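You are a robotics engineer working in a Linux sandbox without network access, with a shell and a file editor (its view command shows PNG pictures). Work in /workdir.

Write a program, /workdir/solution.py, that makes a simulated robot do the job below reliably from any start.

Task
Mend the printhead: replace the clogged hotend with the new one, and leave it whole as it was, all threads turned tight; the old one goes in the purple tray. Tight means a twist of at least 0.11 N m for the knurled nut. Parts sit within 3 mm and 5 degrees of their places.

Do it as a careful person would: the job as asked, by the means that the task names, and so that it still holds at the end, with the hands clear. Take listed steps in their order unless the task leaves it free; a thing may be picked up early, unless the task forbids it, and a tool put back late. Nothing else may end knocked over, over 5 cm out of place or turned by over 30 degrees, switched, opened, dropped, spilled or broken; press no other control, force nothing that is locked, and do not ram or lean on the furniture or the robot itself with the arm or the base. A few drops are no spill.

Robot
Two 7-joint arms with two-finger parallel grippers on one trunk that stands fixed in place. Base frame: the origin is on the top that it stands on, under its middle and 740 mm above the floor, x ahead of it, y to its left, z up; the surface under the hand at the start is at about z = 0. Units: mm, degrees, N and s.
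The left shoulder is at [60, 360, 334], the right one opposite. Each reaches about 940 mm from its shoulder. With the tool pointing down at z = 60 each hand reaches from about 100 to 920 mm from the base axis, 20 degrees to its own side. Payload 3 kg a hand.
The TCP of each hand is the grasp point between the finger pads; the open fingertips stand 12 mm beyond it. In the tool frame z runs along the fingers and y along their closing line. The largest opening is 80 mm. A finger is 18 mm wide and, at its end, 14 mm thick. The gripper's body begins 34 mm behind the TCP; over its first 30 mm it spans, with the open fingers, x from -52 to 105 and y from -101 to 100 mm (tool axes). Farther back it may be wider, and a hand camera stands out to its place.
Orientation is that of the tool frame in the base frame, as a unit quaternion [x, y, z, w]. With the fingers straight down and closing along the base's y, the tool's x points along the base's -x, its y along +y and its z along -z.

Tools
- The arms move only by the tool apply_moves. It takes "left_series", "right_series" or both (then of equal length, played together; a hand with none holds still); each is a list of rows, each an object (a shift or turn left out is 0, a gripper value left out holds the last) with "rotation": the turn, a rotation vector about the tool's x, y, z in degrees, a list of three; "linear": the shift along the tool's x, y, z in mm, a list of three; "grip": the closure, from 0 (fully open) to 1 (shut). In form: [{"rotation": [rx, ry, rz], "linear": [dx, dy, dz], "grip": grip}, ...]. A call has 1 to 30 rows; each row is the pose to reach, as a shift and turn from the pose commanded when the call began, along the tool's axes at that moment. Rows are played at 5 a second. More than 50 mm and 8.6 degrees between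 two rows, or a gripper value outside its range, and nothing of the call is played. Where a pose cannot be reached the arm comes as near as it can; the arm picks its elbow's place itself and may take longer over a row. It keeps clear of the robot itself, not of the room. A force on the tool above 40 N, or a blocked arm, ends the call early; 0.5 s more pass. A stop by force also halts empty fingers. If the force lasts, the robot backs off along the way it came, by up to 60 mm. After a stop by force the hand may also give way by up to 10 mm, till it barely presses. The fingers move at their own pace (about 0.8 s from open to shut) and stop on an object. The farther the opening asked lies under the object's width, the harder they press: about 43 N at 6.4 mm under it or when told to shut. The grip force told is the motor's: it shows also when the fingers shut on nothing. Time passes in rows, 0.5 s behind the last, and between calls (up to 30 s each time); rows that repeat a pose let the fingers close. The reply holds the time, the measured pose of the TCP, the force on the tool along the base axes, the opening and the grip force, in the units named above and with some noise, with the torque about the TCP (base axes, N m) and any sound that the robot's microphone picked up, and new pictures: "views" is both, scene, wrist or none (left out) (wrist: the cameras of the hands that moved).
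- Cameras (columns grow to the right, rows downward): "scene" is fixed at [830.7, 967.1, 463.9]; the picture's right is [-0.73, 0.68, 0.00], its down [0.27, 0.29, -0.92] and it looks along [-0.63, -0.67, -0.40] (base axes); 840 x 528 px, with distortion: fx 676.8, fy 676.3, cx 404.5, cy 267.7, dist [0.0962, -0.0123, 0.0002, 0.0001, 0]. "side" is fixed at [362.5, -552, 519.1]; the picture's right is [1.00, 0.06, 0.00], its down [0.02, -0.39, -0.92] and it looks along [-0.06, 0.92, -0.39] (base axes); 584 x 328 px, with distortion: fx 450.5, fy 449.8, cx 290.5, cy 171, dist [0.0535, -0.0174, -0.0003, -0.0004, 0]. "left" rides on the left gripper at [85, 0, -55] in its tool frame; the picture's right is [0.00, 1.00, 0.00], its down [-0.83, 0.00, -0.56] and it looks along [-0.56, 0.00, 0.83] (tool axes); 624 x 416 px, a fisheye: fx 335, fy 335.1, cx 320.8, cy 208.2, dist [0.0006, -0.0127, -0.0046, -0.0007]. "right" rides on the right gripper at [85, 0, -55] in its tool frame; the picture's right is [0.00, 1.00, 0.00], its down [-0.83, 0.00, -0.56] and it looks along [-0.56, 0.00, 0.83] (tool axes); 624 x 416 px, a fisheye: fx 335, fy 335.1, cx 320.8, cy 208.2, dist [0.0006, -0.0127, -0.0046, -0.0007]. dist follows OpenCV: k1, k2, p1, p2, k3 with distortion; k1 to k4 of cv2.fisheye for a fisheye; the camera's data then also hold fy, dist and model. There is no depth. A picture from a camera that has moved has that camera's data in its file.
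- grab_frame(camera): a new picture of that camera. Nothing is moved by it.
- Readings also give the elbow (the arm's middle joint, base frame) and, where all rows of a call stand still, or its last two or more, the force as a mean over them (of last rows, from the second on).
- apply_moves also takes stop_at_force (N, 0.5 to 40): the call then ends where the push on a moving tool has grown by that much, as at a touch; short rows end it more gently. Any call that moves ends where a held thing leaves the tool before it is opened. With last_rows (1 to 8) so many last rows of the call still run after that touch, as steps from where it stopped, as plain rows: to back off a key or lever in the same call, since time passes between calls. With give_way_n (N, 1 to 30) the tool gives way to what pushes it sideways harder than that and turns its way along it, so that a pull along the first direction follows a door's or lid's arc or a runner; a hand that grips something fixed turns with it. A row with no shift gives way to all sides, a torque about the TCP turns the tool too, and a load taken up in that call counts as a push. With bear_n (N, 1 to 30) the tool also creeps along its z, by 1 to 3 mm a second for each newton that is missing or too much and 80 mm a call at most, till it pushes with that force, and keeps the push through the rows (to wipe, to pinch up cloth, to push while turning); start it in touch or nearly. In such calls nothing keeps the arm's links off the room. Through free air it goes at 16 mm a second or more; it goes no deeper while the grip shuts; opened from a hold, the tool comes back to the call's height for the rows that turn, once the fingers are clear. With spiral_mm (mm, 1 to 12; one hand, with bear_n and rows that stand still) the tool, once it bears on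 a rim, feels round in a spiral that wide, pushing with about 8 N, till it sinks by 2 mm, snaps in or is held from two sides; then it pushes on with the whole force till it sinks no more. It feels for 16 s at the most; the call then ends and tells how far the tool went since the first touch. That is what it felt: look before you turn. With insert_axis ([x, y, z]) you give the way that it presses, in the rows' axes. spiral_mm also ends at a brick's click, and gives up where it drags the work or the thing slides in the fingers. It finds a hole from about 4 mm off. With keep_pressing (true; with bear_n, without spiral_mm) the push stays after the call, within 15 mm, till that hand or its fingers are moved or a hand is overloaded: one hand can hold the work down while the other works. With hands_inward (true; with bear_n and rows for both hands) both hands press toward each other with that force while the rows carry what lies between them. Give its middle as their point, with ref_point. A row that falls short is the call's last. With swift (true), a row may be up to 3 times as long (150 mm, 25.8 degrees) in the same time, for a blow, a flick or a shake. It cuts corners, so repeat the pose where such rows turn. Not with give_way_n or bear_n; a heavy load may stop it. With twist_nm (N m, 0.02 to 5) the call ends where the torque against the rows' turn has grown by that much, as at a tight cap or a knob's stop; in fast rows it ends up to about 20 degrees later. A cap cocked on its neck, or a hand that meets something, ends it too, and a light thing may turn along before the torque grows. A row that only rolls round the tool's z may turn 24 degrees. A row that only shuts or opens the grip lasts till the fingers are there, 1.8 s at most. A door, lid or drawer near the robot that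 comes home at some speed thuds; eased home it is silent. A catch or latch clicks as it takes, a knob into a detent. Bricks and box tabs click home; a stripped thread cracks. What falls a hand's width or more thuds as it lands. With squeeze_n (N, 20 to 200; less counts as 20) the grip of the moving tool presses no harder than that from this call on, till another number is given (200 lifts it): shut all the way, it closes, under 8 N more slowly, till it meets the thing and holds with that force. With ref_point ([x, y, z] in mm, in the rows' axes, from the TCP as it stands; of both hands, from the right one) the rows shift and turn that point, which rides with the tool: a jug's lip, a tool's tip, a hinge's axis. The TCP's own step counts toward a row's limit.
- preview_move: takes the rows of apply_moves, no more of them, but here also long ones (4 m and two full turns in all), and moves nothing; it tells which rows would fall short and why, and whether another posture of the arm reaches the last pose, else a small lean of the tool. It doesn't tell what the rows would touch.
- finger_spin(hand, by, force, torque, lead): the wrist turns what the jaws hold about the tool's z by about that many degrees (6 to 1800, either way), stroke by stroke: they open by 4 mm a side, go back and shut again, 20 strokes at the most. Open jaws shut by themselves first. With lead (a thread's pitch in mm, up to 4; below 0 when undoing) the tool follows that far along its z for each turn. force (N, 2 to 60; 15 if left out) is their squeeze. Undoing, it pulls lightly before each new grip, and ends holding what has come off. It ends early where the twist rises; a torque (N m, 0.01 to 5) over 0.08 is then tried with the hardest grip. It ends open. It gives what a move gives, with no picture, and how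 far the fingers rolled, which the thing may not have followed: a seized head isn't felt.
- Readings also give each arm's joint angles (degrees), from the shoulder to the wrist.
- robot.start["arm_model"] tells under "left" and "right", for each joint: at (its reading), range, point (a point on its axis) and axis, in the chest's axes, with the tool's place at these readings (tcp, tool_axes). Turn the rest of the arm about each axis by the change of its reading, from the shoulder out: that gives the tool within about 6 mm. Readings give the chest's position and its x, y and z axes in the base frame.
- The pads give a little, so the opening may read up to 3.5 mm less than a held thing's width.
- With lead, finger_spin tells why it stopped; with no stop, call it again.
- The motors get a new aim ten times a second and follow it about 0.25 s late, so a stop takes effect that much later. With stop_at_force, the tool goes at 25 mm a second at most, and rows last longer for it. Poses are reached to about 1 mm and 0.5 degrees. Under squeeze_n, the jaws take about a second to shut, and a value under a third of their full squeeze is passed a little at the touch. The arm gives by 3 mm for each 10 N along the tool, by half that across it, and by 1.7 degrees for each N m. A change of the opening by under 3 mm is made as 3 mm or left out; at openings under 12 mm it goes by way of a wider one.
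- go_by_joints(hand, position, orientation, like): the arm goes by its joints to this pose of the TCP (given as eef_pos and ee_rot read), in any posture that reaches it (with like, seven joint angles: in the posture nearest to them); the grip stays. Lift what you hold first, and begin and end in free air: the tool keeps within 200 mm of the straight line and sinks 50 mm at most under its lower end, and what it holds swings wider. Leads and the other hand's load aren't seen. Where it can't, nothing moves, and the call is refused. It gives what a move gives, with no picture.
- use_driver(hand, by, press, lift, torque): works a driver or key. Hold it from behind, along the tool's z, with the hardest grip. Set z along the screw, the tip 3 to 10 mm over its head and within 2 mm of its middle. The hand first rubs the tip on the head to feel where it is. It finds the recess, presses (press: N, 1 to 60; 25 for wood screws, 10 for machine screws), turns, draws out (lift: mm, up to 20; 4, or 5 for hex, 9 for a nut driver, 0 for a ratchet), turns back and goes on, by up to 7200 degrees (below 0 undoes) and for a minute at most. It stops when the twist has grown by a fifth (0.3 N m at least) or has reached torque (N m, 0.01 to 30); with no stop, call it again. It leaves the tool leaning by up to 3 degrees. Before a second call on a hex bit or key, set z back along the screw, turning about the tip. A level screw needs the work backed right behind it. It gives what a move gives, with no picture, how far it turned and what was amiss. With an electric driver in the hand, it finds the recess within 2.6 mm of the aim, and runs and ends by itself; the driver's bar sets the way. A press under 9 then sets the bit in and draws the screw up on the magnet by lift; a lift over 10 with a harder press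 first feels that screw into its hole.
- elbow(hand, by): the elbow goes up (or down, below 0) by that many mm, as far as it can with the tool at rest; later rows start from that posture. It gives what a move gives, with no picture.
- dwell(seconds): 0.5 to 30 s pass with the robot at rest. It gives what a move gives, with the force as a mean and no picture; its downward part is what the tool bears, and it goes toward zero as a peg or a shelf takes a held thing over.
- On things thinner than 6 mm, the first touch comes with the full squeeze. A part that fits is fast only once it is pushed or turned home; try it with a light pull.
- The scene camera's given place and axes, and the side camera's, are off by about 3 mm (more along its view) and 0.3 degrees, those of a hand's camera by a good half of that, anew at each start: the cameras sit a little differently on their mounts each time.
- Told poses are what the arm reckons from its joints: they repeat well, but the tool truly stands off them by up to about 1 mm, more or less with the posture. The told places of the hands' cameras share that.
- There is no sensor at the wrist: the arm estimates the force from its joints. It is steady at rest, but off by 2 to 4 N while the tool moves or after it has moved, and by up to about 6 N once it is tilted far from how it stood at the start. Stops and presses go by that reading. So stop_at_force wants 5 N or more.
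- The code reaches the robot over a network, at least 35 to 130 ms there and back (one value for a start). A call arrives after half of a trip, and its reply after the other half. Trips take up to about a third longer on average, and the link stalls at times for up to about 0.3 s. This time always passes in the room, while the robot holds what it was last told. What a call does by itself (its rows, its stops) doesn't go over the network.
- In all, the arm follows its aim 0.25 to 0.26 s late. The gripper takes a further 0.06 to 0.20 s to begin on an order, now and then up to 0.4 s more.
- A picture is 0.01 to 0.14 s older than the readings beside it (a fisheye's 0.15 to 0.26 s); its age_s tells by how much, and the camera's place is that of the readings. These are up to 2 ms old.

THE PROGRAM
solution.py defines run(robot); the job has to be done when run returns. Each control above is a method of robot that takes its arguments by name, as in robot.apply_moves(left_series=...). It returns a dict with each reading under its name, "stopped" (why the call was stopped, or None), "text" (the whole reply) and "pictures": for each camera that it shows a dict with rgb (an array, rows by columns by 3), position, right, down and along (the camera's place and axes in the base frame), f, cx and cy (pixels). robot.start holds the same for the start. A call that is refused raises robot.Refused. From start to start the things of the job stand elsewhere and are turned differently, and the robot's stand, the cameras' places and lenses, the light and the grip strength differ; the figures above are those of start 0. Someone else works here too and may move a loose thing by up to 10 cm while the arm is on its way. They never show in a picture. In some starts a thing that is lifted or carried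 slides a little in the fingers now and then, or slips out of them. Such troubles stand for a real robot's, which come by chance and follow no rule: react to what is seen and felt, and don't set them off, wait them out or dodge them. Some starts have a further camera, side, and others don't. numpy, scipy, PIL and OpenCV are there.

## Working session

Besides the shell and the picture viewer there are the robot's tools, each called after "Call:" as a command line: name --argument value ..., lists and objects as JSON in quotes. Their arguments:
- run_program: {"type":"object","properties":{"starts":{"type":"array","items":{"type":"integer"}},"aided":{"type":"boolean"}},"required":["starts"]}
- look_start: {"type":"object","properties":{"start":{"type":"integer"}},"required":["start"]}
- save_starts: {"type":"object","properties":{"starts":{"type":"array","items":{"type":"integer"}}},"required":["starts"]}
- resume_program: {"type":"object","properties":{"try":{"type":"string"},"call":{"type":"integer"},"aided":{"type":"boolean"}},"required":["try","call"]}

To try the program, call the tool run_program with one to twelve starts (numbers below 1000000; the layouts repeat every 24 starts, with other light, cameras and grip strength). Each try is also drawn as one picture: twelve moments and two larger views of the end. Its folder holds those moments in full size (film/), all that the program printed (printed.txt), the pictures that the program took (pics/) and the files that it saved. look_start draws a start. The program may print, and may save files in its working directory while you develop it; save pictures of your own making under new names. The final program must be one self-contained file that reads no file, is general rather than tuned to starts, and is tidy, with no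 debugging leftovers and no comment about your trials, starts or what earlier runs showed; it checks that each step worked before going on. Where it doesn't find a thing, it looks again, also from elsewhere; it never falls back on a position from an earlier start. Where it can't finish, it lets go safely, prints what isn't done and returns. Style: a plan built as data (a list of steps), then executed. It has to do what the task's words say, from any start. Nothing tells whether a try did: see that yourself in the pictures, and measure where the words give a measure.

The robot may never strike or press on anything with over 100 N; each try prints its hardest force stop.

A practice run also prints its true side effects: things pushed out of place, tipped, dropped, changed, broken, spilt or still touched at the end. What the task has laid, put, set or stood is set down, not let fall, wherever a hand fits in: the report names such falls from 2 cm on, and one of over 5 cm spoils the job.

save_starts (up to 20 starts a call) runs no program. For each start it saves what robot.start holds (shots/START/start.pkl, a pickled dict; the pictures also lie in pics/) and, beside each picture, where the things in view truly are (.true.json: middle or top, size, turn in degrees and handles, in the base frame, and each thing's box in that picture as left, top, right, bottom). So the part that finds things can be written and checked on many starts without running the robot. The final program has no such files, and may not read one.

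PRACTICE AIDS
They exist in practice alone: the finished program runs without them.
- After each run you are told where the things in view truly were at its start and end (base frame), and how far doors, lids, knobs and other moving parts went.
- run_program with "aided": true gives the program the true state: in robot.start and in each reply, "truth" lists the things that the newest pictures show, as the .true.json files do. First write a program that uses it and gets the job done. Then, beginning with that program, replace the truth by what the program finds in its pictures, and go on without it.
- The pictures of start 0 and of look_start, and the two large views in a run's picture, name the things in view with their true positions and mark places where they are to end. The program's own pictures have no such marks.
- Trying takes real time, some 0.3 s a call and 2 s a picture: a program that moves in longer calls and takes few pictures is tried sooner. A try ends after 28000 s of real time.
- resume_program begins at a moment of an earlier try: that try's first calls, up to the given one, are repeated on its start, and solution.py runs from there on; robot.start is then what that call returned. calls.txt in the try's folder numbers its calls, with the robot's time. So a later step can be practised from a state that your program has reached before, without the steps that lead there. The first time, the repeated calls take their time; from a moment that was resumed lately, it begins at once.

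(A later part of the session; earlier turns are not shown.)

Call:
run_program --starts '[168,171,175,179,174,180,184,185,186,187,188,170]' --aided true

```text
start 168: the program ran to its end; ended at 538 s after 327 calls; force stops 0; side effects: none; picture: runs/018_start168/film.png
truly, at the start (base frame, mm): head carriage middle [350.0, 514.0, 51.0], turned -69.0 degrees; new hotend middle [226.0, 354.0, 11.0], turned 117.0 degrees; neck clamp middle [346.0, 513.0, 52.0], turned -69.0 degrees; cooling duct middle [300.0, 495.0, 52.0], turned -69.0 degrees; fan shroud middle [327.0, 505.0, 64.0], turned -69.0 degrees; head fan middle [327.0, 505.0, 76.0], turned -69.0 degrees; fan grille middle [327.0, 505.0, 88.0], turned -69.0 degrees; knurled nut middle [339.0, 531.0, 98.0], turned -69.0 degrees; knurled nut middle [316.0, 480.0, 98.0], turned -69.0 degrees; clogged hotend middle [324.0, 504.0, 45.0], turned -69.0 degrees; purple tray top [81.0, 166.0, 4.0], turned -138.0 degrees; leaflet middle [522.0, 178.0, 133.0], turned -151.0 degrees; sun gear middle [293.0, -18.0, 19.0], turned -140.0 degrees; leaflet middle [793.0, -121.0, 133.0], turned 45.0 degrees
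truly, at the end (base frame, mm): head carriage middle [350.0, 514.0, 51.0], turned -69.0 degrees; new hotend middle [470.0, 648.0, 11.0], turned -69.0 degrees; cooling duct middle [300.0, 495.0, 52.0], turned -69.0 degrees; fan shroud middle [327.0, 505.0, 64.0], turned -69.0 degrees; head fan middle [327.0, 505.0, 76.0], turned -69.0 degrees; fan grille middle [327.0, 505.0, 88.0], turned -69.0 degrees; knurled nut middle [339.0, 531.0, 98.0], turned -69.0 degrees; knurled nut middle [316.0, 479.0, 98.0], turned -69.0 degrees; purple tray top [81.0, 166.0, 4.0], turned -138.0 degrees
Trying to fetch new hotend: the new hotend slipped out of the fingers
Trying to dump new hotend: the new hotend slipped out of the fingers
finished, real 1475 s, clock 538

start 171: the program ran to its end; ended at 444 s after 309 calls; force stops 0; side effects: none; picture: runs/018_start171/film.png
truly, at the start (base frame, mm): head carriage middle [311.0, 512.0, 51.0], turned -107.0 degrees; new hotend middle [341.0, 315.0, 11.0], turned 131.0 degrees; neck clamp middle [307.0, 513.0, 52.0], turned -107.0 degrees; cooling duct middle [260.0, 527.0, 52.0], turned -107.0 degrees; fan shroud middle [288.0, 519.0, 64.0], turned -107.0 degrees; head fan middle [288.0, 519.0, 76.0], turned -107.0 degrees; fan grille middle [288.0, 519.0, 88.0], turned -107.0 degrees; knurled nut middle [313.0, 532.0, 98.0], turned -107.0 degrees; knurled nut middle [263.0, 506.0, 98.0], turned -107.0 degrees; clogged hotend middle [284.0, 520.0, 45.0], turned -107.0 degrees; purple tray top [81.0, 166.0, 4.0], turned -138.0 degrees; leaflet middle [533.0, 275.0, 133.0], turned -142.0 degrees; sun gear middle [293.0, -18.0, 19.0], turned -140.0 degrees; leaflet middle [793.0, -121.0, 133.0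], turned 45.0 degrees
truly, at the end (base frame, mm): head carriage middle [311.0, 512.0, 51.0], turned -107.0 degrees; new hotend middle [355.0, 324.0, 11.0], turned 121.0 degrees; neck clamp middle [307.0, 513.0, 52.0], turned -107.0 degrees; cooling duct middle [260.0, 527.0, 52.0], turned -107.0 degrees; fan shroud middle [288.0, 519.0, 64.0], turned -107.0 degrees; head fan middle [288.0, 519.0, 76.0], turned -107.0 degrees; fan grille middle [288.0, 519.0, 88.0], turned -107.0 degrees; knurled nut middle [313.0, 532.0, 98.0], turned -107.0 degrees; knurled nut middle [263.0, 506.0, 98.0], turned -107.0 degrees; clogged hotend middle [284.0, 520.0, 45.0], turned -107.0 degrees; purple tray top [81.0, 166.0, 4.0], turned -138.0 degrees; leaflet middle [533.0, 275.0, 133.0], turned -142.0 degrees; purple tray middle [81.0, 166.0, 14.0], turned -138.0 degrees; sun gear middle [293.0, -18.0, 19.0], turned -140.0 degrees
Trying to fetch new hotend: the fingers do not get round the new hotend
Trying to fetch new hotend: the fingers do not get round the new hotend
Trying to fetch new hotend: the fingers do not get round the new hotend
Trying to fetch new hotend: the fingers do not get round the new hotend
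Trying to fetch new hotend: the fingers do not get round the new hotend
Trying to fetch new hotend: the fingers do not get round the new hotend
Trying to fetch new hotend: the fingers do not get round the new hotend
Trying to fetch new hotend: the fingers do not get round the new hotend
FAILED fetch new hotend
Trying to dump new hotend: the fingers do not get round the new hotend
Trying to dump new hotend: the fingers do not get round the new hotend
Trying to dump new hotend: the fingers do not get round the new hotend
Trying to dump new hotend: the fingers do not get round the new hotend
Trying to dump new hotend: the fingers do not get round the new hotend
Trying to dump new hotend: the fingers do not get round the new hotend
Trying to dump new hotend: the fingers do not get round the new hotend
Trying to dump new hotend: the fingers do not get round the new hotend
FAILED dump new hotend
Trying to fetch new hotend: the fingers do not get round the new hotend
Trying to fetch new hotend: the fingers do not get round the new hotend
Trying to fetch new hotend: the fingers do not get round the new hotend
Trying to fetch new hotend: the fingers do not get round the new hotend
Trying to fetch new hotend: the fingers do not get round the new hotend
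Trying to fetch new hotend: the fingers do not get round the new hotend
Trying to fetch new hotend: the fingers do not get round the new hotend
Trying to fetch new hotend: the fingers do not get round the new hotend
FAILED fetch new hotend
finished, real 1271 s, clock 444

start 175: the program ran to its end; ended at 789 s after 453 calls; force stops 0; side effects: none; picture: runs/018_start175/film.png
truly, at the start (base frame, mm): head carriage middle [377.0, 428.0, 51.0], turned -149.0 degrees; new hotend middle [181.0, 377.0, 11.0], turned 46.0 degrees; neck clamp middle [375.0, 431.0, 52.0], turned -149.0 degrees; cooling duct middle [350.0, 474.0, 52.0], turned -149.0 degrees; fan shroud middle [365.0, 449.0, 64.0], turned -149.0 degrees; head fan middle [365.0, 449.0, 76.0], turned -149.0 degrees; fan grille middle [365.0, 449.0, 88.0], turned -149.0 degrees; knurled nut middle [392.0, 442.0, 98.0], turned -149.0 degrees; knurled nut middle [337.0, 456.0, 98.0], turned -149.0 degrees; clogged hotend middle [363.0, 452.0, 45.0], turned -149.0 degrees; purple tray top [81.0, 166.0, 4.0], turned -138.0 degrees; leaflet middle [528.0, 164.0, 133.0], turned -142.0 degrees; leaflet middle [793.0, -121.0, 133.0], turned 45.0 degrees; sun gear middle [293.0, -18.0, 19.0], turned -140.0 degrees
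truly, at the end (base frame, mm): head carriage middle [377.0, 428.0, 51.0], turned -149.0 degrees; new hotend middle [181.0, 377.0, 11.0], turned 46.0 degrees; neck clamp middle [375.0, 431.0, 52.0], turned -149.0 degrees; cooling duct middle [350.0, 473.0, 52.0], turned -149.0 degrees; fan shroud middle [365.0, 449.0, 64.0], turned -149.0 degrees; head fan middle [365.0, 449.0, 76.0], turned -149.0 degrees; fan grille middle [365.0, 449.0, 88.0], turned -149.0 degrees; knurled nut middle [392.0, 442.0, 98.0], turned -149.0 degrees; knurled nut middle [337.0, 456.0, 98.0], turned -145.0 degrees; clogged hotend middle [363.0, 452.0, 45.0], turned -149.0 degrees; purple tray top [81.0, 166.0, 4.0], turned -138.0 degrees; purple tray middle [81.0, 166.0, 14.0], turned -138.0 degrees; leaflet middle [528.0, 164.0, 133.0], turned -142.0 degrees
 right hand does not get down to the new hotend
Trying to fetch new hotend: the right arm finds no way
Trying to fetch new hotend: the left arm finds no way
Trying to fetch new hotend: the left hand does not get down to the new hotend
FAILED fetch new hotend
Trying to dump new hotend: the left hand does not get down to the new hotend
Trying to dump new hotend: the left hand does not get down to the new hotend
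Trying to dump new hotend: the left hand does not get down to the new hotend
Trying to dump new hotend: the left hand does not get down to the new hotend
Trying to dump new hotend: the left arm finds no way
Trying to dump new hotend: the left hand does not get down to the new hotend
Trying to dump new hotend: the right hand does not get down to the new hotend
Trying to dump new hotend: the right arm finds no way
FAILED dump new hotend
Trying to put_aside new hotend: the left arm finds no way
Trying to put_aside new hotend: the left arm finds no way
Trying to put_aside new hotend: the left arm finds no way
Trying to put_aside new hotend: the left arm finds no way
Trying to put_aside new hotend: the left arm finds no way
Trying to put_aside new hotend: the left arm finds no way
Trying to put_aside new hotend: the right hand does not get down to the new hotend
Trying to put_aside new hotend: the right hand does not get down to the new hotend
FAILED put_aside new hotend
Trying to fetch new hotend: the left arm finds no way
Trying to fetch new hotend: the left arm finds no way
Trying to fetch new hotend: the left arm finds no way
Trying to fetch new hotend: the right hand does not get down to the new hotend
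Trying to fetch new hotend: the right arm finds no way
Trying to fetch new hotend: the left arm finds no way
Trying to fetch new hotend: the left hand does not get down to the new hotend
Trying to fetch new hotend: the left arm finds no way
FAILED fetch new hotend
Trying to put_aside new hotend: the left arm finds no way
Trying to put_aside new hotend: the left arm finds no way
Trying to put_aside new hotend: the right hand does not get down to the new hotend
Trying to put_aside new hotend: the right hand does not get down to the new hotend
Trying to put_aside new hotend: the right hand does not get down to the new hotend
Trying to put_aside new hotend: the left arm finds no way
Trying to put_aside new hotend: the left arm finds no way
Trying to put_aside new hotend: the left arm finds no way
FAILED put_aside new hotend
finished, real 1965 s, clock 789

start 179: the program ran to its end; ended at 438 s after 274 calls; force stops 0; side effects: none; picture: runs/018_start179/film.png
truly, at the start (base frame, mm): head carriage middle [326.0, 530.0, 51.0], turned -140.0 degrees; new hotend middle [240.0, 290.0, 11.0], turned -102.0 degrees; neck clamp middle [323.0, 533.0, 52.0], turned -140.0 degrees; cooling duct middle [291.0, 570.0, 52.0], turned -140.0 degrees; fan shroud middle [310.0, 548.0, 64.0], turned -140.0 degrees; head fan middle [310.0, 548.0, 76.0], turned -140.0 degrees; fan grille middle [310.0, 548.0, 88.0], turned -140.0 degrees; knurled nut middle [338.0, 546.0, 98.0], turned -140.0 degrees; knurled nut middle [282.0, 550.0, 98.0], turned -140.0 degrees; clogged hotend middle [308.0, 551.0, 45.0], turned -140.0 degrees; purple tray top [81.0, 166.0, 4.0], turned -138.0 degrees; leaflet middle [567.0, 211.0, 133.0], turned -151.0 degrees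; sun gear middle [293.0, -18.0, 19.0], turned -140.0 degrees; leaflet middle [793.0, -121.0, 133.0], turned 45.0 degrees
truly, at the end (base frame, mm): head carriage middle [326.0, 530.0, 51.0], turned -140.0 degrees; new hotend middle [455.0, 602.0, 11.0], turned 175.0 degrees; neck clamp middle [323.0, 533.0, 52.0], turned -140.0 degrees; cooling duct middle [291.0, 570.0, 52.0], turned -140.0 degrees; fan shroud middle [310.0, 548.0, 64.0], turned -140.0 degrees; head fan middle [310.0, 548.0, 76.0], turned -140.0 degrees; fan grille middle [310.0, 548.0, 88.0], turned -140.0 degrees; knurled nut middle [338.0, 546.0, 98.0], turned -140.0 degrees; knurled nut middle [282.0, 550.0, 98.0], turned -140.0 degrees; clogged hotend middle [308.0, 551.0, 45.0], turned -140.0 degrees; leaflet middle [567.0, 211.0, 133.0], turned -151.0 degrees
finished, real 1141 s, clock 438

start 174: the program ran to its end; ended at 296 s after 203 calls; force stops 0; side effects: none; picture: runs/018_start174/film.png
truly, at the start (base frame, mm): head carriage middle [290.0, 275.0, 51.0], turned -139.0 degrees; new hotend middle [225.0, 431.0, 11.0], turned -44.0 degrees; neck clamp middle [287.0, 278.0, 52.0], turned -139.0 degrees; cooling duct middle [255.0, 315.0, 52.0], turned -139.0 degrees; fan shroud middle [274.0, 293.0, 64.0], turned -139.0 degrees; head fan middle [274.0, 293.0, 76.0], turned -139.0 degrees; fan grille middle [274.0, 293.0, 88.0], turned -139.0 degrees; knurled nut middle [302.0, 291.0, 98.0], turned -139.0 degrees; knurled nut middle [246.0, 295.0, 98.0], turned -139.0 degrees; clogged hotend middle [272.0, 295.0, 45.0], turned -139.0 degrees; purple tray top [81.0, 166.0, 4.0], turned -138.0 degrees; leaflet middle [533.0, 142.0, 133.0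], turned -143.0 degrees; leaflet middle [793.0, -121.0, 133.0], turned 45.0 degrees; sun gear middle [293.0, -18.0, 19.0], turned -140.0 degrees
truly, at the end (base frame, mm): head carriage middle [290.0, 275.0, 51.0], turned -139.0 degrees; new hotend middle [198.0, 81.0, 11.0], turned -139.0 degrees; neck clamp middle [287.0, 278.0, 52.0], turned -139.0 degrees; cooling duct middle [255.0, 315.0, 52.0], turned -139.0 degrees; fan shroud middle [274.0, 293.0, 64.0], turned -139.0 degrees; head fan middle [274.0, 293.0, 76.0], turned -139.0 degrees; fan grille middle [274.0, 293.0, 88.0], turned -139.0 degrees; knurled nut middle [302.0, 291.0, 98.0], turned -139.0 degrees; knurled nut middle [246.0, 295.0, 98.0], turned -139.0 degrees; clogged hotend middle [272.0, 295.0, 45.0], turned -139.0 degrees; purple tray top [81.0, 166.0, 4.0], turned -138.0 degrees; sun gear middle [293.0, -18.0, 19.0], turned -140.0 degrees; purple tray middle [81.0, 166.0, 14.0], turned -138.0 degrees; planet gear middle [-46.0, -103.0, 11.0], turned -134.0 degrees; leaflet middle [533.0, 142.0, 133.0], turned -143.0 degrees
Trying to fetch new hotend: the left arm finds no way
finished, real 816 s, clock 295

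start 180: the program ran to its end; ended at 472 s after 282 calls; force stops 0; side effects: none; picture: runs/018_start180/film.png
truly, at the start (base frame, mm): head carriage middle [327.0, 393.0, 51.0], turned -106.0 degrees; new hotend middle [177.0, 436.0, 11.0], turned -57.0 degrees; neck clamp middle [323.0, 394.0, 52.0], turned -106.0 degrees; cooling duct middle [276.0, 407.0, 52.0], turned -106.0 degrees; fan shroud middle [304.0, 399.0, 64.0], turned -106.0 degrees; head fan middle [304.0, 399.0, 76.0], turned -106.0 degrees; fan grille middle [304.0, 399.0, 88.0], turned -106.0 degrees; knurled nut middle [329.0, 413.0, 98.0], turned -106.0 degrees; knurled nut middle [279.0, 386.0, 98.0], turned -106.0 degrees; clogged hotend middle [301.0, 400.0, 45.0], turned -106.0 degrees; purple tray top [81.0, 166.0, 4.0], turned -138.0 degrees; leaflet middle [541.0, 217.0, 133.0], turned -143.0 degrees; sun gear middle [293.0, -18.0, 19.0], turned -140.0 degrees; leaflet middle [793.0, -121.0, 133.0], turned 45.0 degrees
truly, at the end (base frame, mm): head carriage middle [327.0, 393.0, 51.0], turned -106.0 degrees; new hotend middle [229.0, 235.0, 11.0], turned -150.0 degrees; neck clamp middle [323.0, 394.0, 52.0], turned -106.0 degrees; cooling duct middle [276.0, 407.0, 52.0], turned -106.0 degrees; fan shroud middle [304.0, 399.0, 64.0], turned -106.0 degrees; head fan middle [304.0, 399.0, 76.0], turned -106.0 degrees; fan grille middle [304.0, 399.0, 88.0], turned -106.0 degrees; knurled nut middle [329.0, 413.0, 98.0], turned -106.0 degrees; knurled nut middle [279.0, 386.0, 98.0], turned -106.0 degrees; clogged hotend middle [301.0, 400.0, 45.0], turned -106.0 degrees; purple tray top [81.0, 166.0, 4.0], turned -138.0 degrees; purple tray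 middle [81.0, 166.0, 14.0], turned -138.0 degrees; sun gear middle [293.0, -18.0, 19.0], turned -140.0 degrees; leaflet middle [541.0, 217.0, 133.0], turned -143.0 degrees
Trying to probe duct: the right arm finds no way
finished, real 1197 s, clock 472

start 184: the program ran to its end; ended at 331 s after 218 calls; force stops 0; side effects: none; picture: runs/018_start184/film.png
truly, at the start (base frame, mm): head carriage middle [279.0, 224.0, 51.0], turned -90.0 degrees; new hotend middle [83.0, 186.0, 11.0], turned 56.0 degrees; neck clamp middle [275.0, 224.0, 52.0], turned -90.0 degrees; cooling duct middle [226.0, 223.0, 52.0], turned -90.0 degrees; fan shroud middle [255.0, 223.0, 64.0], turned -90.0 degrees; head fan middle [255.0, 223.0, 76.0], turned -90.0 degrees; fan grille middle [255.0, 223.0, 88.0], turned -90.0 degrees; knurled nut middle [275.0, 244.0, 98.0], turned -90.0 degrees; knurled nut middle [235.0, 203.0, 98.0], turned -90.0 degrees; clogged hotend middle [252.0, 223.0, 45.0], turned -90.0 degrees; purple tray top [190.0, -75.0, 4.0], turned -93.0 degrees; leaflet middle [521.0, 209.0, 133.0], turned -77.0 degrees; sun gear middle [470.0, -55.0, 19.0], turned -94.0 degrees; leaflet middle [896.0, 225.0, 133.0], turned 90.0 degrees
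truly, at the end (base frame, mm): head carriage middle [279.0, 224.0, 51.0], turned -90.0 degrees; new hotend middle [253.0, 76.0, 11.0], turned -45.0 degrees; neck clamp middle [275.0, 224.0, 52.0], turned -90.0 degrees; cooling duct middle [226.0, 223.0, 52.0], turned -90.0 degrees; fan shroud middle [255.0, 223.0, 64.0], turned -90.0 degrees; head fan middle [255.0, 223.0, 76.0], turned -90.0 degrees; fan grille middle [255.0, 223.0, 88.0], turned -90.0 degrees; knurled nut middle [275.0, 244.0, 98.0], turned -90.0 degrees; knurled nut middle [235.0, 203.0, 98.0], turned -90.0 degrees; clogged hotend middle [252.0, 223.0, 45.0], turned -90.0 degrees; purple tray top [190.0, -75.0, 4.0], turned -93.0 degrees; purple tray middle [190.0, -75.0, 14.0], turned -93.0 degrees; sun gear middle [470.0, -55.0, 19.0], turned -94.0 degrees; leaflet middle [521.0, 209.0, 133.0], turned -77.0 degrees; planet gear middle [290.0, -355.0, 11.0], turned -89.0 degrees
finished, real 898 s, clock 331

start 185: the program ran to its end; ended at 360 s after 246 calls; force stops 0; side effects: none; picture: runs/018_start185/film.png
truly, at the start (base frame, mm): head carriage middle [262.0, 189.0, 51.0], turned -64.0 degrees; new hotend middle [86.0, 205.0, 11.0], turned 101.0 degrees; neck clamp middle [259.0, 187.0, 52.0], turned -64.0 degrees; cooling duct middle [215.0, 166.0, 52.0], turned -64.0 degrees; fan shroud middle [241.0, 179.0, 64.0], turned -64.0 degrees; head fan middle [241.0, 179.0, 76.0], turned -64.0 degrees; fan grille middle [241.0, 179.0, 88.0], turned -64.0 degrees; knurled nut middle [250.0, 205.0, 98.0], turned -64.0 degrees; knurled nut middle [231.0, 152.0, 98.0], turned -64.0 degrees; clogged hotend middle [238.0, 177.0, 45.0], turned -64.0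 degrees; purple tray top [190.0, -75.0, 4.0], turned -93.0 degrees; leaflet middle [514.0, 303.0, 133.0], turned -83.0 degrees; sun gear middle [470.0, -55.0, 19.0], turned -94.0 degrees; leaflet middle [896.0, 225.0, 133.0], turned 90.0 degrees
truly, at the end (base frame, mm): head carriage middle [262.0, 189.0, 51.0], turned -64.0 degrees; new hotend middle [333.0, 34.0, 11.0], turned -64.0 degrees; neck clamp middle [259.0, 187.0, 52.0], turned -64.0 degrees; cooling duct middle [215.0, 166.0, 52.0], turned -64.0 degrees; fan shroud middle [241.0, 179.0, 64.0], turned -64.0 degrees; head fan middle [241.0, 179.0, 76.0], turned -64.0 degrees; fan grille middle [241.0, 179.0, 88.0], turned -64.0 degrees; knurled nut middle [250.0, 205.0, 98.0], turned -64.0 degrees; knurled nut middle [231.0, 152.0, 98.0], turned -64.0 degrees; clogged hotend middle [238.0, 177.0, 45.0], turned -64.0 degrees; purple tray top [190.0, -75.0, 4.0], turned -93.0 degrees; sun gear middle [470.0, -55.0, 19.0], turned -94.0 degrees; purple tray middle [190.0, -75.0, 14.0], turned -93.0 degrees; leaflet middle [514.0, 303.0, 133.0], turned -83.0 degrees; planet gear middle [290.0, -355.0, 11.0], turned -89.0 degrees
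Trying to fetch new hotend: the new hotend sat askew in the fingers
finished, real 927 s, clock 360

start 186: the program ran to its end; ended at 401 s after 256 calls; force stops 0; side effects: none; picture: runs/018_start186/film.png
truly, at the start (base frame, mm): head carriage middle [337.0, 385.0, 51.0], turned -171.0 degrees; new hotend middle [230.0, 545.0, 11.0], turned 158.0 degrees; neck clamp middle [337.0, 389.0, 52.0], turned -171.0 degrees; cooling duct middle [329.0, 437.0, 52.0], turned -171.0 degrees; fan shroud middle [333.0, 409.0, 64.0], turned -171.0 degrees; head fan middle [333.0, 409.0, 76.0], turned -171.0 degrees; fan grille middle [333.0, 409.0, 88.0], turned -171.0 degrees; knurled nut middle [356.0, 392.0, 98.0], turned -171.0 degrees; knurled nut middle [311.0, 425.0, 98.0], turned -171.0 degrees; clogged hotend middle [333.0, 412.0, 45.0], turned -171.0 degrees; purple tray top [180.0, 255.0, 4.0], turned 152.0 degrees; leaflet middle [793.0, -121.0, 133.0], turned 45.0 degrees; blue mailer left lid wing middle [935.0, -408.0, 2.0], turned to 0.0 degrees (shut 90.0, open 0.0); blue mailer tuck flap middle [947.0, -275.0, 2.0], turned to -0.0 degrees (shut 90.0, open 0.0); pipe clip middle [846.0, -578.0, 8.0], turned 33.0 degrees; purple tray middle [180.0, 255.0, 14.0], turned 152.0 degrees
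truly, at the end (base frame, mm): head carriage middle [337.0, 385.0, 51.0], turned -171.0 degrees; new hotend middle [480.0, 460.0, 11.0], turned 145.0 degrees; neck clamp middle [337.0, 389.0, 52.0], turned -171.0 degrees; cooling duct middle [329.0, 437.0, 52.0], turned -171.0 degrees; fan shroud middle [333.0, 409.0, 64.0], turned -171.0 degrees; head fan middle [333.0, 409.0, 76.0], turned -171.0 degrees; fan grille middle [333.0, 409.0, 88.0], turned -171.0 degrees; knurled nut middle [356.0, 392.0, 98.0], turned -171.0 degrees; knurled nut middle [311.0, 425.0, 98.0], turned -171.0 degrees; clogged hotend middle [333.0, 412.0, 45.0], turned -171.0 degrees; purple tray top [180.0, 255.0, 4.0], turned 152.0 degrees; leaflet middle [590.0, 195.0, 133.0], turned -146.0 degrees; purple tray middle [180.0, 255.0, 14.0], turned 152.0 degrees
truly, parts that move: blue mailer left lid wing turns from 90 (shut) to 0 (open) degrees: 0 at the start, 0 to 0 on the way, 0 at the end; blue mailer tuck flap turns from 90 (shut) to 0 (open) degrees: -0 at the start, -0 to -0 on the way, -0 at the end
Trying to dump new hotend: the left arm finds no way
Trying to dump new hotend: the left arm finds no way
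Trying to dump new hotend: the left arm finds no way
Trying to dump new hotend: the left arm finds no way
Trying to fetch new hotend: the left arm finds no way
Trying to fetch new hotend: the left arm finds no way
finished, real 1172 s, clock 401

start 187: the program ran to its end; ended at 537 s after 302 calls; force stops 0; side effects: none; picture: runs/018_start187/film.png
truly, at the start (base frame, mm): head carriage middle [321.0, 479.0, 51.0], turned -99.0 degrees; new hotend middle [166.0, 289.0, 11.0], turned -72.0 degrees; neck clamp middle [317.0, 480.0, 52.0], turned -99.0 degrees; cooling duct middle [269.0, 488.0, 52.0], turned -99.0 degrees; fan shroud middle [297.0, 483.0, 64.0], turned -99.0 degrees; head fan middle [297.0, 483.0, 76.0], turned -99.0 degrees; fan grille middle [297.0, 483.0, 88.0], turned -99.0 degrees; knurled nut middle [320.0, 500.0, 98.0], turned -99.0 degrees; knurled nut middle [275.0, 466.0, 98.0], turned -99.0 degrees; clogged hotend middle [294.0, 484.0, 45.0], turned -99.0 degrees; purple tray top [81.0, 166.0, 4.0], turned -138.0 degrees; leaflet middle [504.0, 187.0, 133.0], turned -117.0 degrees; sun gear middle [293.0, -18.0, 19.0], turned -140.0 degrees; leaflet middle [793.0, -121.0, 133.0], turned 45.0 degrees
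truly, at the end (base frame, mm): head carriage middle [321.0, 479.0, 51.0], turned -99.0 degrees; new hotend middle [253.0, 627.0, 11.0], turned -96.0 degrees; neck clamp middle [317.0, 480.0, 52.0], turned -99.0 degrees; cooling duct middle [269.0, 488.0, 52.0], turned -99.0 degrees; fan shroud middle [297.0, 483.0, 64.0], turned -99.0 degrees; head fan middle [297.0, 483.0, 76.0], turned -99.0 degrees; fan grille middle [297.0, 483.0, 88.0], turned -99.0 degrees; knurled nut middle [320.0, 500.0, 98.0], turned -99.0 degrees; knurled nut middle [275.0, 466.0, 98.0], turned -99.0 degrees; clogged hotend middle [294.0, 484.0, 45.0], turned -99.0 degrees; purple tray top [81.0, 166.0, 4.0], turned -138.0 degrees
Trying to fetch new hotend: the right hand does not get down to the new hotend
Trying to fetch new hotend: the right hand does not get down to the new hotend
Trying to fetch new hotend: the right hand does not get down to the new hotend
Trying to fetch new hotend: the right hand does not get down to the new hotend
Trying to fetch new hotend: the right hand does not get down to the new hotend
Trying to fetch new hotend: the right hand does not get down to the new hotend
Trying to fetch new hotend: the right hand does not get down to the new hotend
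Trying to fetch new hotend: the right hand does not get down to the new hotend
FAILED fetch new hotend
Trying to dump new hotend: the right hand does not get down to the new hotend
Trying to dump new hotend: the right hand does not get down to the new hotend
Trying to dump new hotend: the right hand does not get down to the new hotend
Trying to dump new hotend: the right hand does not get down to the new hotend
Trying to dump new hotend: the right arm finds no way
Trying to dump new hotend: the right arm finds no way
Trying to dump new hotend: the right arm finds no way
Trying to dump new hotend: the right arm finds no way
FAILED dump new hotend
Trying to put_aside new hotend: the left hand does not get down to the new hotend
Trying to put_aside new hotend: the left arm finds no way
Trying to put_aside new hotend: the left arm finds no way
Trying to put_aside new hotend: the left arm finds no way
Trying to put_aside new hotend: the left arm finds no way
Trying to put_aside new hotend: the left arm finds no way
Trying to put_aside new hotend: the new hotend slipped out of the fingers
finished, real 1483 s, clock 537

start 188: the program ran to its end; ended at 370 s after 236 calls; force stops 0; side effects: none; picture: runs/018_start188/film.png
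truly, at the start (base frame, mm): head carriage middle [178.0, -92.0, 51.0], turned 163.0 degrees; new hotend middle [263.0, 321.0, 11.0], turned 56.0 degrees; neck clamp middle [179.0, -88.0, 52.0], turned 163.0 degrees; cooling duct middle [194.0, -41.0, 52.0], turned 163.0 degrees; fan shroud middle [185.0, -69.0, 64.0], turned 163.0 degrees; head fan middle [185.0, -69.0, 76.0], turned 163.0 degrees; fan grille middle [185.0, -69.0, 88.0], turned 163.0 degrees; knurled nut middle [198.0, -94.0, 98.0], turned 163.0 degrees; knurled nut middle [172.0, -44.0, 98.0], turned 163.0 degrees; clogged hotend middle [186.0, -65.0, 45.0], turned 163.0 degrees; purple tray top [147.0, 180.0, 4.0], turned 115.0 degrees
truly, at the end (base frame, mm): head carriage middle [178.0, -92.0, 51.0], turned 163.0 degrees; new hotend middle [328.0, -90.0, 11.0], turned -153.0 degrees; neck clamp middle [179.0, -88.0, 52.0], turned 163.0 degrees; cooling duct middle [194.0, -41.0, 52.0], turned 163.0 degrees; fan shroud middle [185.0, -69.0, 64.0], turned 163.0 degrees; head fan middle [185.0, -69.0, 76.0], turned 163.0 degrees; fan grille middle [185.0, -69.0, 88.0], turned 163.0 degrees; knurled nut middle [198.0, -94.0, 98.0], turned 163.0 degrees; knurled nut middle [172.0, -44.0, 98.0], turned 163.0 degrees; clogged hotend middle [186.0, -65.0, 45.0], turned 163.0 degrees; purple tray top [147.0, 180.0, 4.0], turned 115.0 degrees; purple tray middle [147.0, 180.0, 14.0], turned 115.0 degrees
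finished, real 942 s, clock 370

start 170: the program ran to its end; ended at 648 s after 364 calls; force stops 0; side effects: none; picture: runs/018_start170/film.png
truly, at the start (base frame, mm): head carriage middle [242.0, 286.0, 51.0], turned -143.0 degrees; new hotend middle [48.0, 182.0, 11.0], turned -16.0 degrees; neck clamp middle [240.0, 289.0, 52.0], turned -143.0 degrees; cooling duct middle [210.0, 328.0, 52.0], turned -143.0 degrees; fan shroud middle [228.0, 305.0, 64.0], turned -143.0 degrees; head fan middle [228.0, 305.0, 76.0], turned -143.0 degrees; fan grille middle [228.0, 305.0, 88.0], turned -143.0 degrees; knurled nut middle [256.0, 301.0, 98.0], turned -143.0 degrees; knurled nut middle [200.0, 309.0, 98.0], turned -143.0 degrees; clogged hotend middle [226.0, 308.0, 45.0], turned -143.0 degrees; purple tray top [190.0, 25.0, 4.0], turned -93.0 degrees; leaflet middle [508.0, 417.0, 133.0], turned -101.0 degrees; sun gear middle [470.0, 45.0, 19.0], turned -94.0 degrees
truly, at the end (base frame, mm): head carriage middle [242.0, 286.0, 51.0], turned -143.0 degrees; new hotend middle [324.0, 141.0, 11.0], turned 172.0 degrees; neck clamp middle [240.0, 289.0, 52.0], turned -143.0 degrees; cooling duct middle [210.0, 328.0, 52.0], turned -143.0 degrees; fan shroud middle [228.0, 305.0, 64.0], turned -143.0 degrees; head fan middle [228.0, 305.0, 76.0], turned -143.0 degrees; fan grille middle [228.0, 305.0, 88.0], turned -143.0 degrees; knurled nut middle [256.0, 301.0, 98.0], turned -143.0 degrees; knurled nut middle [200.0, 309.0, 98.0], turned -143.0 degrees; clogged hotend middle [226.0, 308.0, 45.0], turned -143.0 degrees; purple tray top [190.0, 25.0, 4.0], turned -93.0 degrees; sun gear middle [470.0, 45.0, 19.0], turned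 -94.0 degrees; purple tray middle [190.0, 25.0, 14.0], turned -93.0 degrees; leaflet middle [508.0, 417.0, 133.0], turned -101.0 degrees; planet gear middle [290.0, -255.0, 11.0], turned -89.0 degrees
Trying to measure the head: the left arm finds no way
Trying to measure the head: the left arm finds no way
Trying to measure the head: the left arm finds no way
Trying to measure the head: the left arm finds no way
Trying to measure the head: the left arm finds no way
Trying to probe front nut: the right hand does not get down to the front nut
Trying to probe front nut: the right hand does not get down to the front nut
Trying to probe front nut: the right hand does not get down to the front nut
Trying to probe front nut: the hand has no room to turn
Trying to probe front nut: the right hand does not get down to the front nut
Trying to probe front nut: the right hand does not get down to the front nut
Trying to probe front nut: the right hand does not get down to the front nut
Trying to probe front nut: the right hand does not get down to the front nut
FAILED probe front nut
Trying to probe duct: no hand gets at the duct
Trying to probe duct: no hand gets at the duct
Trying to probe duct: no hand gets at the duct
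Trying to probe duct: no hand gets at the duct
Trying to probe duct: no hand gets at the duct
Trying to probe duct: no hand gets at the duct
Trying to probe duct: no hand gets at the duct
Trying to probe duct: no hand gets at the duct
FAILED probe duct
finished, real 1587 s, clock 648
```

```bash
cd /workdir/runs; grep -B7 -A16 "slipped" 018_start168/log.txt | cut -c1-420; echo ======; grep -B5 -A14 "slipped" 018_start187/log.txt | cut -c1-420
```

```text
        match best new hotend q 0.30 [ 0.03 -1.93 -0.48  0.    0.   -1.4 ] true d[ 1.  -0.2] dz -6.4 dyaw -1.8 tilt 0
        match best new hotend q 0.31 [ 0.06 -1.98  0.18  0.    0.   -1.59] true d[ 1.  -0.2] dz 6.2 dyaw -2.0 tilt 0
120 176.2  1+ 2s r move<straddle<pick [224.7 350.2  59.5] n1 e[ 0.4 -0.3 -0.4] F [-1 -1  1] w 37.8 0.1 [  54   55   26   84   -6   42 -134]
121 179.2  0+ 5s r feel<straddle<pick [224.4 350.   21.4] n12 e[ 0.  -0.2 -0.3] F [0 0 0] w 37.8 0.1 [  55   59   25   82   -7   40 -135]
122 180.4  0+ 2s r grip<close_on<pick [224.5 350.   21.3] n1 e[ 0.1 -0.1 -0.2] F [0 0 1] w 20.5 21.0 [  55   59   25   82   -7   40 -135]
124 182.2  0+ 4s r rise<pick<bring [224.1 349.4 155.3] n6 e[-0.5  0.2 -0.3] F [ 0 -1  0] w 20.5 21.4 [  52   45   28   85   -4   50 -134]
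125 194.3 26+25s r swing<travel<approach [331.6 340.  134.9] e[-64.9   4.4 -20.1] dq[-10.  -4.  15.  13.   3. -15. -53.] F [-1  0  0] w 16.7 0.0 [ 62  42   8  92  -8  29 -52] heard: thud stopped (right hand): the held thing left the tool; the commanded pose is now the measured one
!!! Trying to fetch new hotend: the new hotend slipped out of the fingers
127 195.1  0+ 2s r rise<back_off<EXTRA [330.9 339.5 154.3] n1 e[0.1 1.  0.5] F [0 0 0] w 16.7 0.0 [ 62  40   8  92  -8  31 -52]
128 198.4  2+ 6s r swing<travel<travel [337.2 351.  446.1] e[ 0.   0.  -0.5] F [-1  0  0] w 16.7 0.0 [ 59  18  11  92 -10  31 -51]
129 201.3  0+ 5s r swing<travel<travel [ 771.6 -153.6  457.9] e[-0.   1.3 -0.4] F [-1  0  0] w 16.7 0.1 [ 12  17   6  87  -6  47 -39]
130 203.5  0+ 4s r swing<travel<travel [ 629.7 -779.   474.3] e[-1.8  0.1  0. ] F [0 2 0] w 16.7 0.0 [-39  15   4  83  -4  62 -26]
131 205.6  0+ 4s r swing<travel<travel [   78.2 -1026.1   494.7] e[-1.9  1.7 -0. ] dq[ 3. -0. -3.  0.  1.  0. -0.] F [0 0 0] w 16.7 0.0 [-87  14  -1  78  -1  78 -14]
132 207.8  0+ 5s r swing<travel<travel [-415.6 -756.4  519.6] e[-0.7  2.1 -0.4] dq[ 4.  0. -5.  0.  1.  0. -1.] F [0 0 1] w 16.7 0.0 [-136   13   -5   73    1   94   -1]
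133 209.6  0+ 3s l swing<travel<find [-77.1 905.8 461.9] e[ 2.4 -0.3  0.2] dq[-8. -0.  9.  0. -0. -0.  0.] F [0 0 0] w 30.1 0.0 [-111    3    7   95    1   86    0]
134 212.3  0+ 4s l swing<travel<find [240.6 814.4 393.1] e[-0.9  0.6  0.1] F [1 1 0] w 30.1 0.0 [-69  -8   0 117   2  78   0]
135 215.0  0+ 5s l swing<travel<find [350.6 343.2 233.5] e[-0.6  0.3  0.5] F [ 1  0 -1] w 30.1 0.1 [  0 -29   4 161   2  63   1]
136 216.2  0+ 2s l grip<look<find [350.5 343.  233.2] n1 e[0.8 0.1 0. ] F [ 1  0 -1] w 79.7 0.0 [  0 -29   4 161   3  63   1]
      pic 19 look<find<visit
        sightings new hotend [([323.0, 340.0], 30)]
138 221.0  5+ 8s l swing<travel<travel [244.3 812.  393.6] e[ 0.9 -0.6  0.2] F [0 0 1] w 79.7 0.0 [-68  -8   0 117   1  78   1]
139 222.7  0+ 4s l swing<travel<travel [-76.5 906.7 462.3] e[-0.1 -0.1  0.1] dq[ 5. -0. -5.  0.  0. -0. -0.] F [2 0 0] w 79.7 0.1 [-100    3   -4   95    1   86    0]
140 224.4  0+ 3s l swing<travel<travel [-415.1  757.5  519.9] e[-0.2 -1.  -0.1] dq[ 3. -0. -4.  0.  1. -0. -1.] F [ 2  1 -1] w 79.7 0.0 [-137   13   -4   74    1   93   -1]
141 227.5  1+ 5s r swing<travel<approach [   85.2 -1017.9   500.3] e[-0.3 -0.1  0.1] F [0 2 1] w 16.7 0.1 [-88  16   0  73  -1  85 -12]
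--
        match follow_load new hotend q 0.39 [ 0.06 -0.2   0.31  0.25 -0.    0.24] true d[-0.4 -0.3] dz 1.5 dyaw 179.7 tilt 98
        match follow_load new hotend q 0.44 [-0.23 -5.88  3.09  0.4   0.   -0.16] true d[-5.8 -2.1] dz 4.3 dyaw 179.2 tilt 98
        match follow_head carriage q 0.84 [-0.34  0.14  0.    0.    0.   -0.06] true d[-0.4 -0.3] dz 0.0 dyaw 0.1 tilt 0
==== extra dump new hotend after call 190 clock 314.1
192 327.0  0+ 3s l rise<travel<approach [327.8 505.3 155.3] n1 e[-0.1  0.2 -0.3] F [ 1  1 -1] w 20.7 17.5 [  91   59 -103  167   70   62  -54]
193 330.4  2+ 9s l swing<travel<approach [210.9 616.2 139.5] e[ 0.5  0.1 -0.2] F [3 0 0] w 20.7 17.5 [  59   43 -103  164   51   53  -24]
194 332.0  0+ 5s l swing<travel<approach [283.9 609.9 104.2] e[-62.9 -11.  -23. ] dq[ 16.   8. -15.  10.   9.  -6.   3.] F [ 2 -1  0] w 17.8 0.0 [ 50  16 -93 160  44  38 -41] stopped (left hand): the held thing left the tool; the commanded pose is now the measured one
!!! Trying to dump new hotend: the new hotend slipped out of the fingers
196 332.8  0+ 2s l rise<back_off<EXTRA [283.8 609.6 127.8] n1 e[ 0.3 -0.2 -0.5] F [0 0 1] w 17.8 0.1 [  60   22 -104  159   46   45  -42]
197 337.8  2+10s l swing<travel<find [195.6 670.4 170.5] e[0.5 0.7 0.2] F [2 0 0] w 17.8 0.1 [ -11  -12  -56  151  -13   59 -132]
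198 340.0  0+ 5s l swing<travel<find [305.5 641.4 230. ] e[ 0.3 -0.1  0. ] dq[ 3.  0. -3. -0. -2.  0.  1.] F [1 1 0] w 17.8 0.0 [ -46  -22   -3  158   -2   44 -168]
199 341.4  0+ 2s l grip<look<find [305.4 641.6 229.7] n1 e[0.2 0.2 0.3] F [0 1 0] w 79.7 0.0 [ -46  -21   -3  158   -2   44 -168]
      pic 24 look<find<visit
        sightings new hotend [([241.0, 608.0], 60)]
201 346.5  5+10s l swing<travel<approach [228.1 627.2 538. ] e[-0.1  0.6 -0. ] F [1 0 0] w 79.7 0.0 [ -38  -44  -16  126   -1   94 -204]
202 348.9  0+ 6s l swing<travel<approach [220.9 585.  136.6] e[0.  0.3 0.1] dq[-4. -2.  3.  0. -2. -1.  2.] F [3 1 2] w 79.7 0.2 [  -2   14  -62  146   26   81 -163]
203 351.3  0+ 5s l swing<travel<approach [ 84.4 676.8 255.7] e[-0.   0.   0.7] F [-1  0 -1] w 79.7 0.1 [  44   73 -116  166   53   66 -124]
204 353.4  0+ 4s l swing<travel<approach [240.6 609.2 155. ] e[-0.6  1.1 -0. ] F [1 1 0] w 79.7 0.0 [  61   70  -99  166   76   73 -133]
206 355.4  0+ 3s l move<visit<pick [241.5 608.   59.5] n3 e[-0.3  0.1  0. ] F [1 0 1] w 37.6 0.1 [  52   68  -77  163   96   65 -140]
207 356.1  0+ 1s l grip<look<visit [241.4 608.   59.5] n1 e[-0.2  0.   0. ] F [1 0 1] w 37.6 0.0 [  52   68  -77  163   96   65 -140]
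      pic 25 look<visit<pick
        match best new hotend q 0.65 [-1.12  0.68  0.43  0.    0.   -7.72] true d[-0.1  0.3] dz 0.5 dyaw 0.3 tilt 0
        sightings new hotend [([238.0, 611.0], 50)]
        match best new hotend q 0.60 [-1.31 -3.85  0.44  0.    0.    2.25] true d[-0.1  0.3] dz 0.5 dyaw 0.3 tilt 0
======
   REFUSED swing<travel<approach [-46. -40.  12. 155.  52.   7.  27.] it found no way there; nothing moved
250 521.3  0+ 3s l swing<travel<approach [340.4 536.8 593.9] e[-0.2  0.   0.3] F [ 1 -3 -5] w 20.6 22.1 [-83 -82  62 153 111 -16 -18]
   REFUSED swing<travel<approach [-46. -45.  12. 155.  51.   7.  28.] it found no way there; nothing moved
251 523.3  0+ 4s l swing<travel<approach [351.3 566.3 638.4] e[ 0.  -0.1 -0.1] F [ 0 -3 -2] w 20.6 22.2 [-63 -66  36 155  77  -5   8]
252 526.9  0+ 8s l swing<travel<approach [385.  627.9 205.3] e[40.3 -0.9 50.3] dq[-12.  -4.  17.  -2.  -3.   1.   4.] F [ 1 -1  0] w 16.1 0.0 [-20 -13 -20 155 -14  30  80] heard: thud stopped (left hand): the held thing left the tool; the commanded pose is now the measured one
!!! Trying to put_aside new hotend: the new hotend slipped out of the fingers
253 531.0  1+ 6s l swing<travel<find [345.5 627.7 229.9] e[ 0.1 -0.7 -0.1] F [ 1 -1 -2] w 18.9 0.1 [-46 -18   3 155   2  43 -44]
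254 532.5  0+ 2s l grip<look<find [345.5 627.7 229.8] n1 e[-0.1 -0.7  0.2] F [ 1 -1 -2] w 80.1 0.1 [-46 -18   3 155   2  43 -44]
      pic 23 look<find<visit
        sightings new hotend [([253.0, 631.0], 80)]
256 534.7  1+ 4s l swing<travel<approach [252.5 631.6 155.1] e[-0.2  0.3  0.1] F [0 0 0] w 80.1 0.1 [-54 -16  -1 168   0  28 -64]
258 536.2  0+ 2s l move<visit<put_aside [252.5 630.9  59. ] n3 e[ 0.2 -0.4  0.2] F [0 0 0] w 38.1 0.0 [-53   7  -1 167   3   7 -66]
259 537.0  0+ 2s l grip<look<visit [252.5 630.8  59.2] n1 e[ 0.1 -0.5 -0. ] F [0 0 0] w 38.1 0.2 [-53   7  -1 167   3   7 -66]
      pic 24 look<visit<put_aside
        match best new hotend q 0.41 [-3.25  3.93 -0.04  0.    0.    3.24] true d[-1.2  1.4] dz 0.6 dyaw 179.2 tilt 99
        sightings new hotend [([246.0, 628.0], 100)]
        match best new hotend q 0.28 [-1.62 -2.   -0.32  0.    0.   -6.18] true d[-0.8  0. ] dz 0.4 dyaw -170.2 tilt 99
        match best new hotend q 0.37 [-3.96 -1.12  0.22  0.    0.    3.46] true d[11.6 -0.2] dz 0.9 dyaw 179.5 tilt 99
        match best new hotend q 0.23 [-2.26 -1.51 -0.    0.    0.    6.79] true d[8.3 8.5] dz 0.7 dyaw -177.2 tilt 99
        match best new hotend q 0.23 [-1.05  0.7  -0.08  0.    0.   -0.61] true d[-1.7  9.7] dz 0.6 dyaw 175.4 tilt 99
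```

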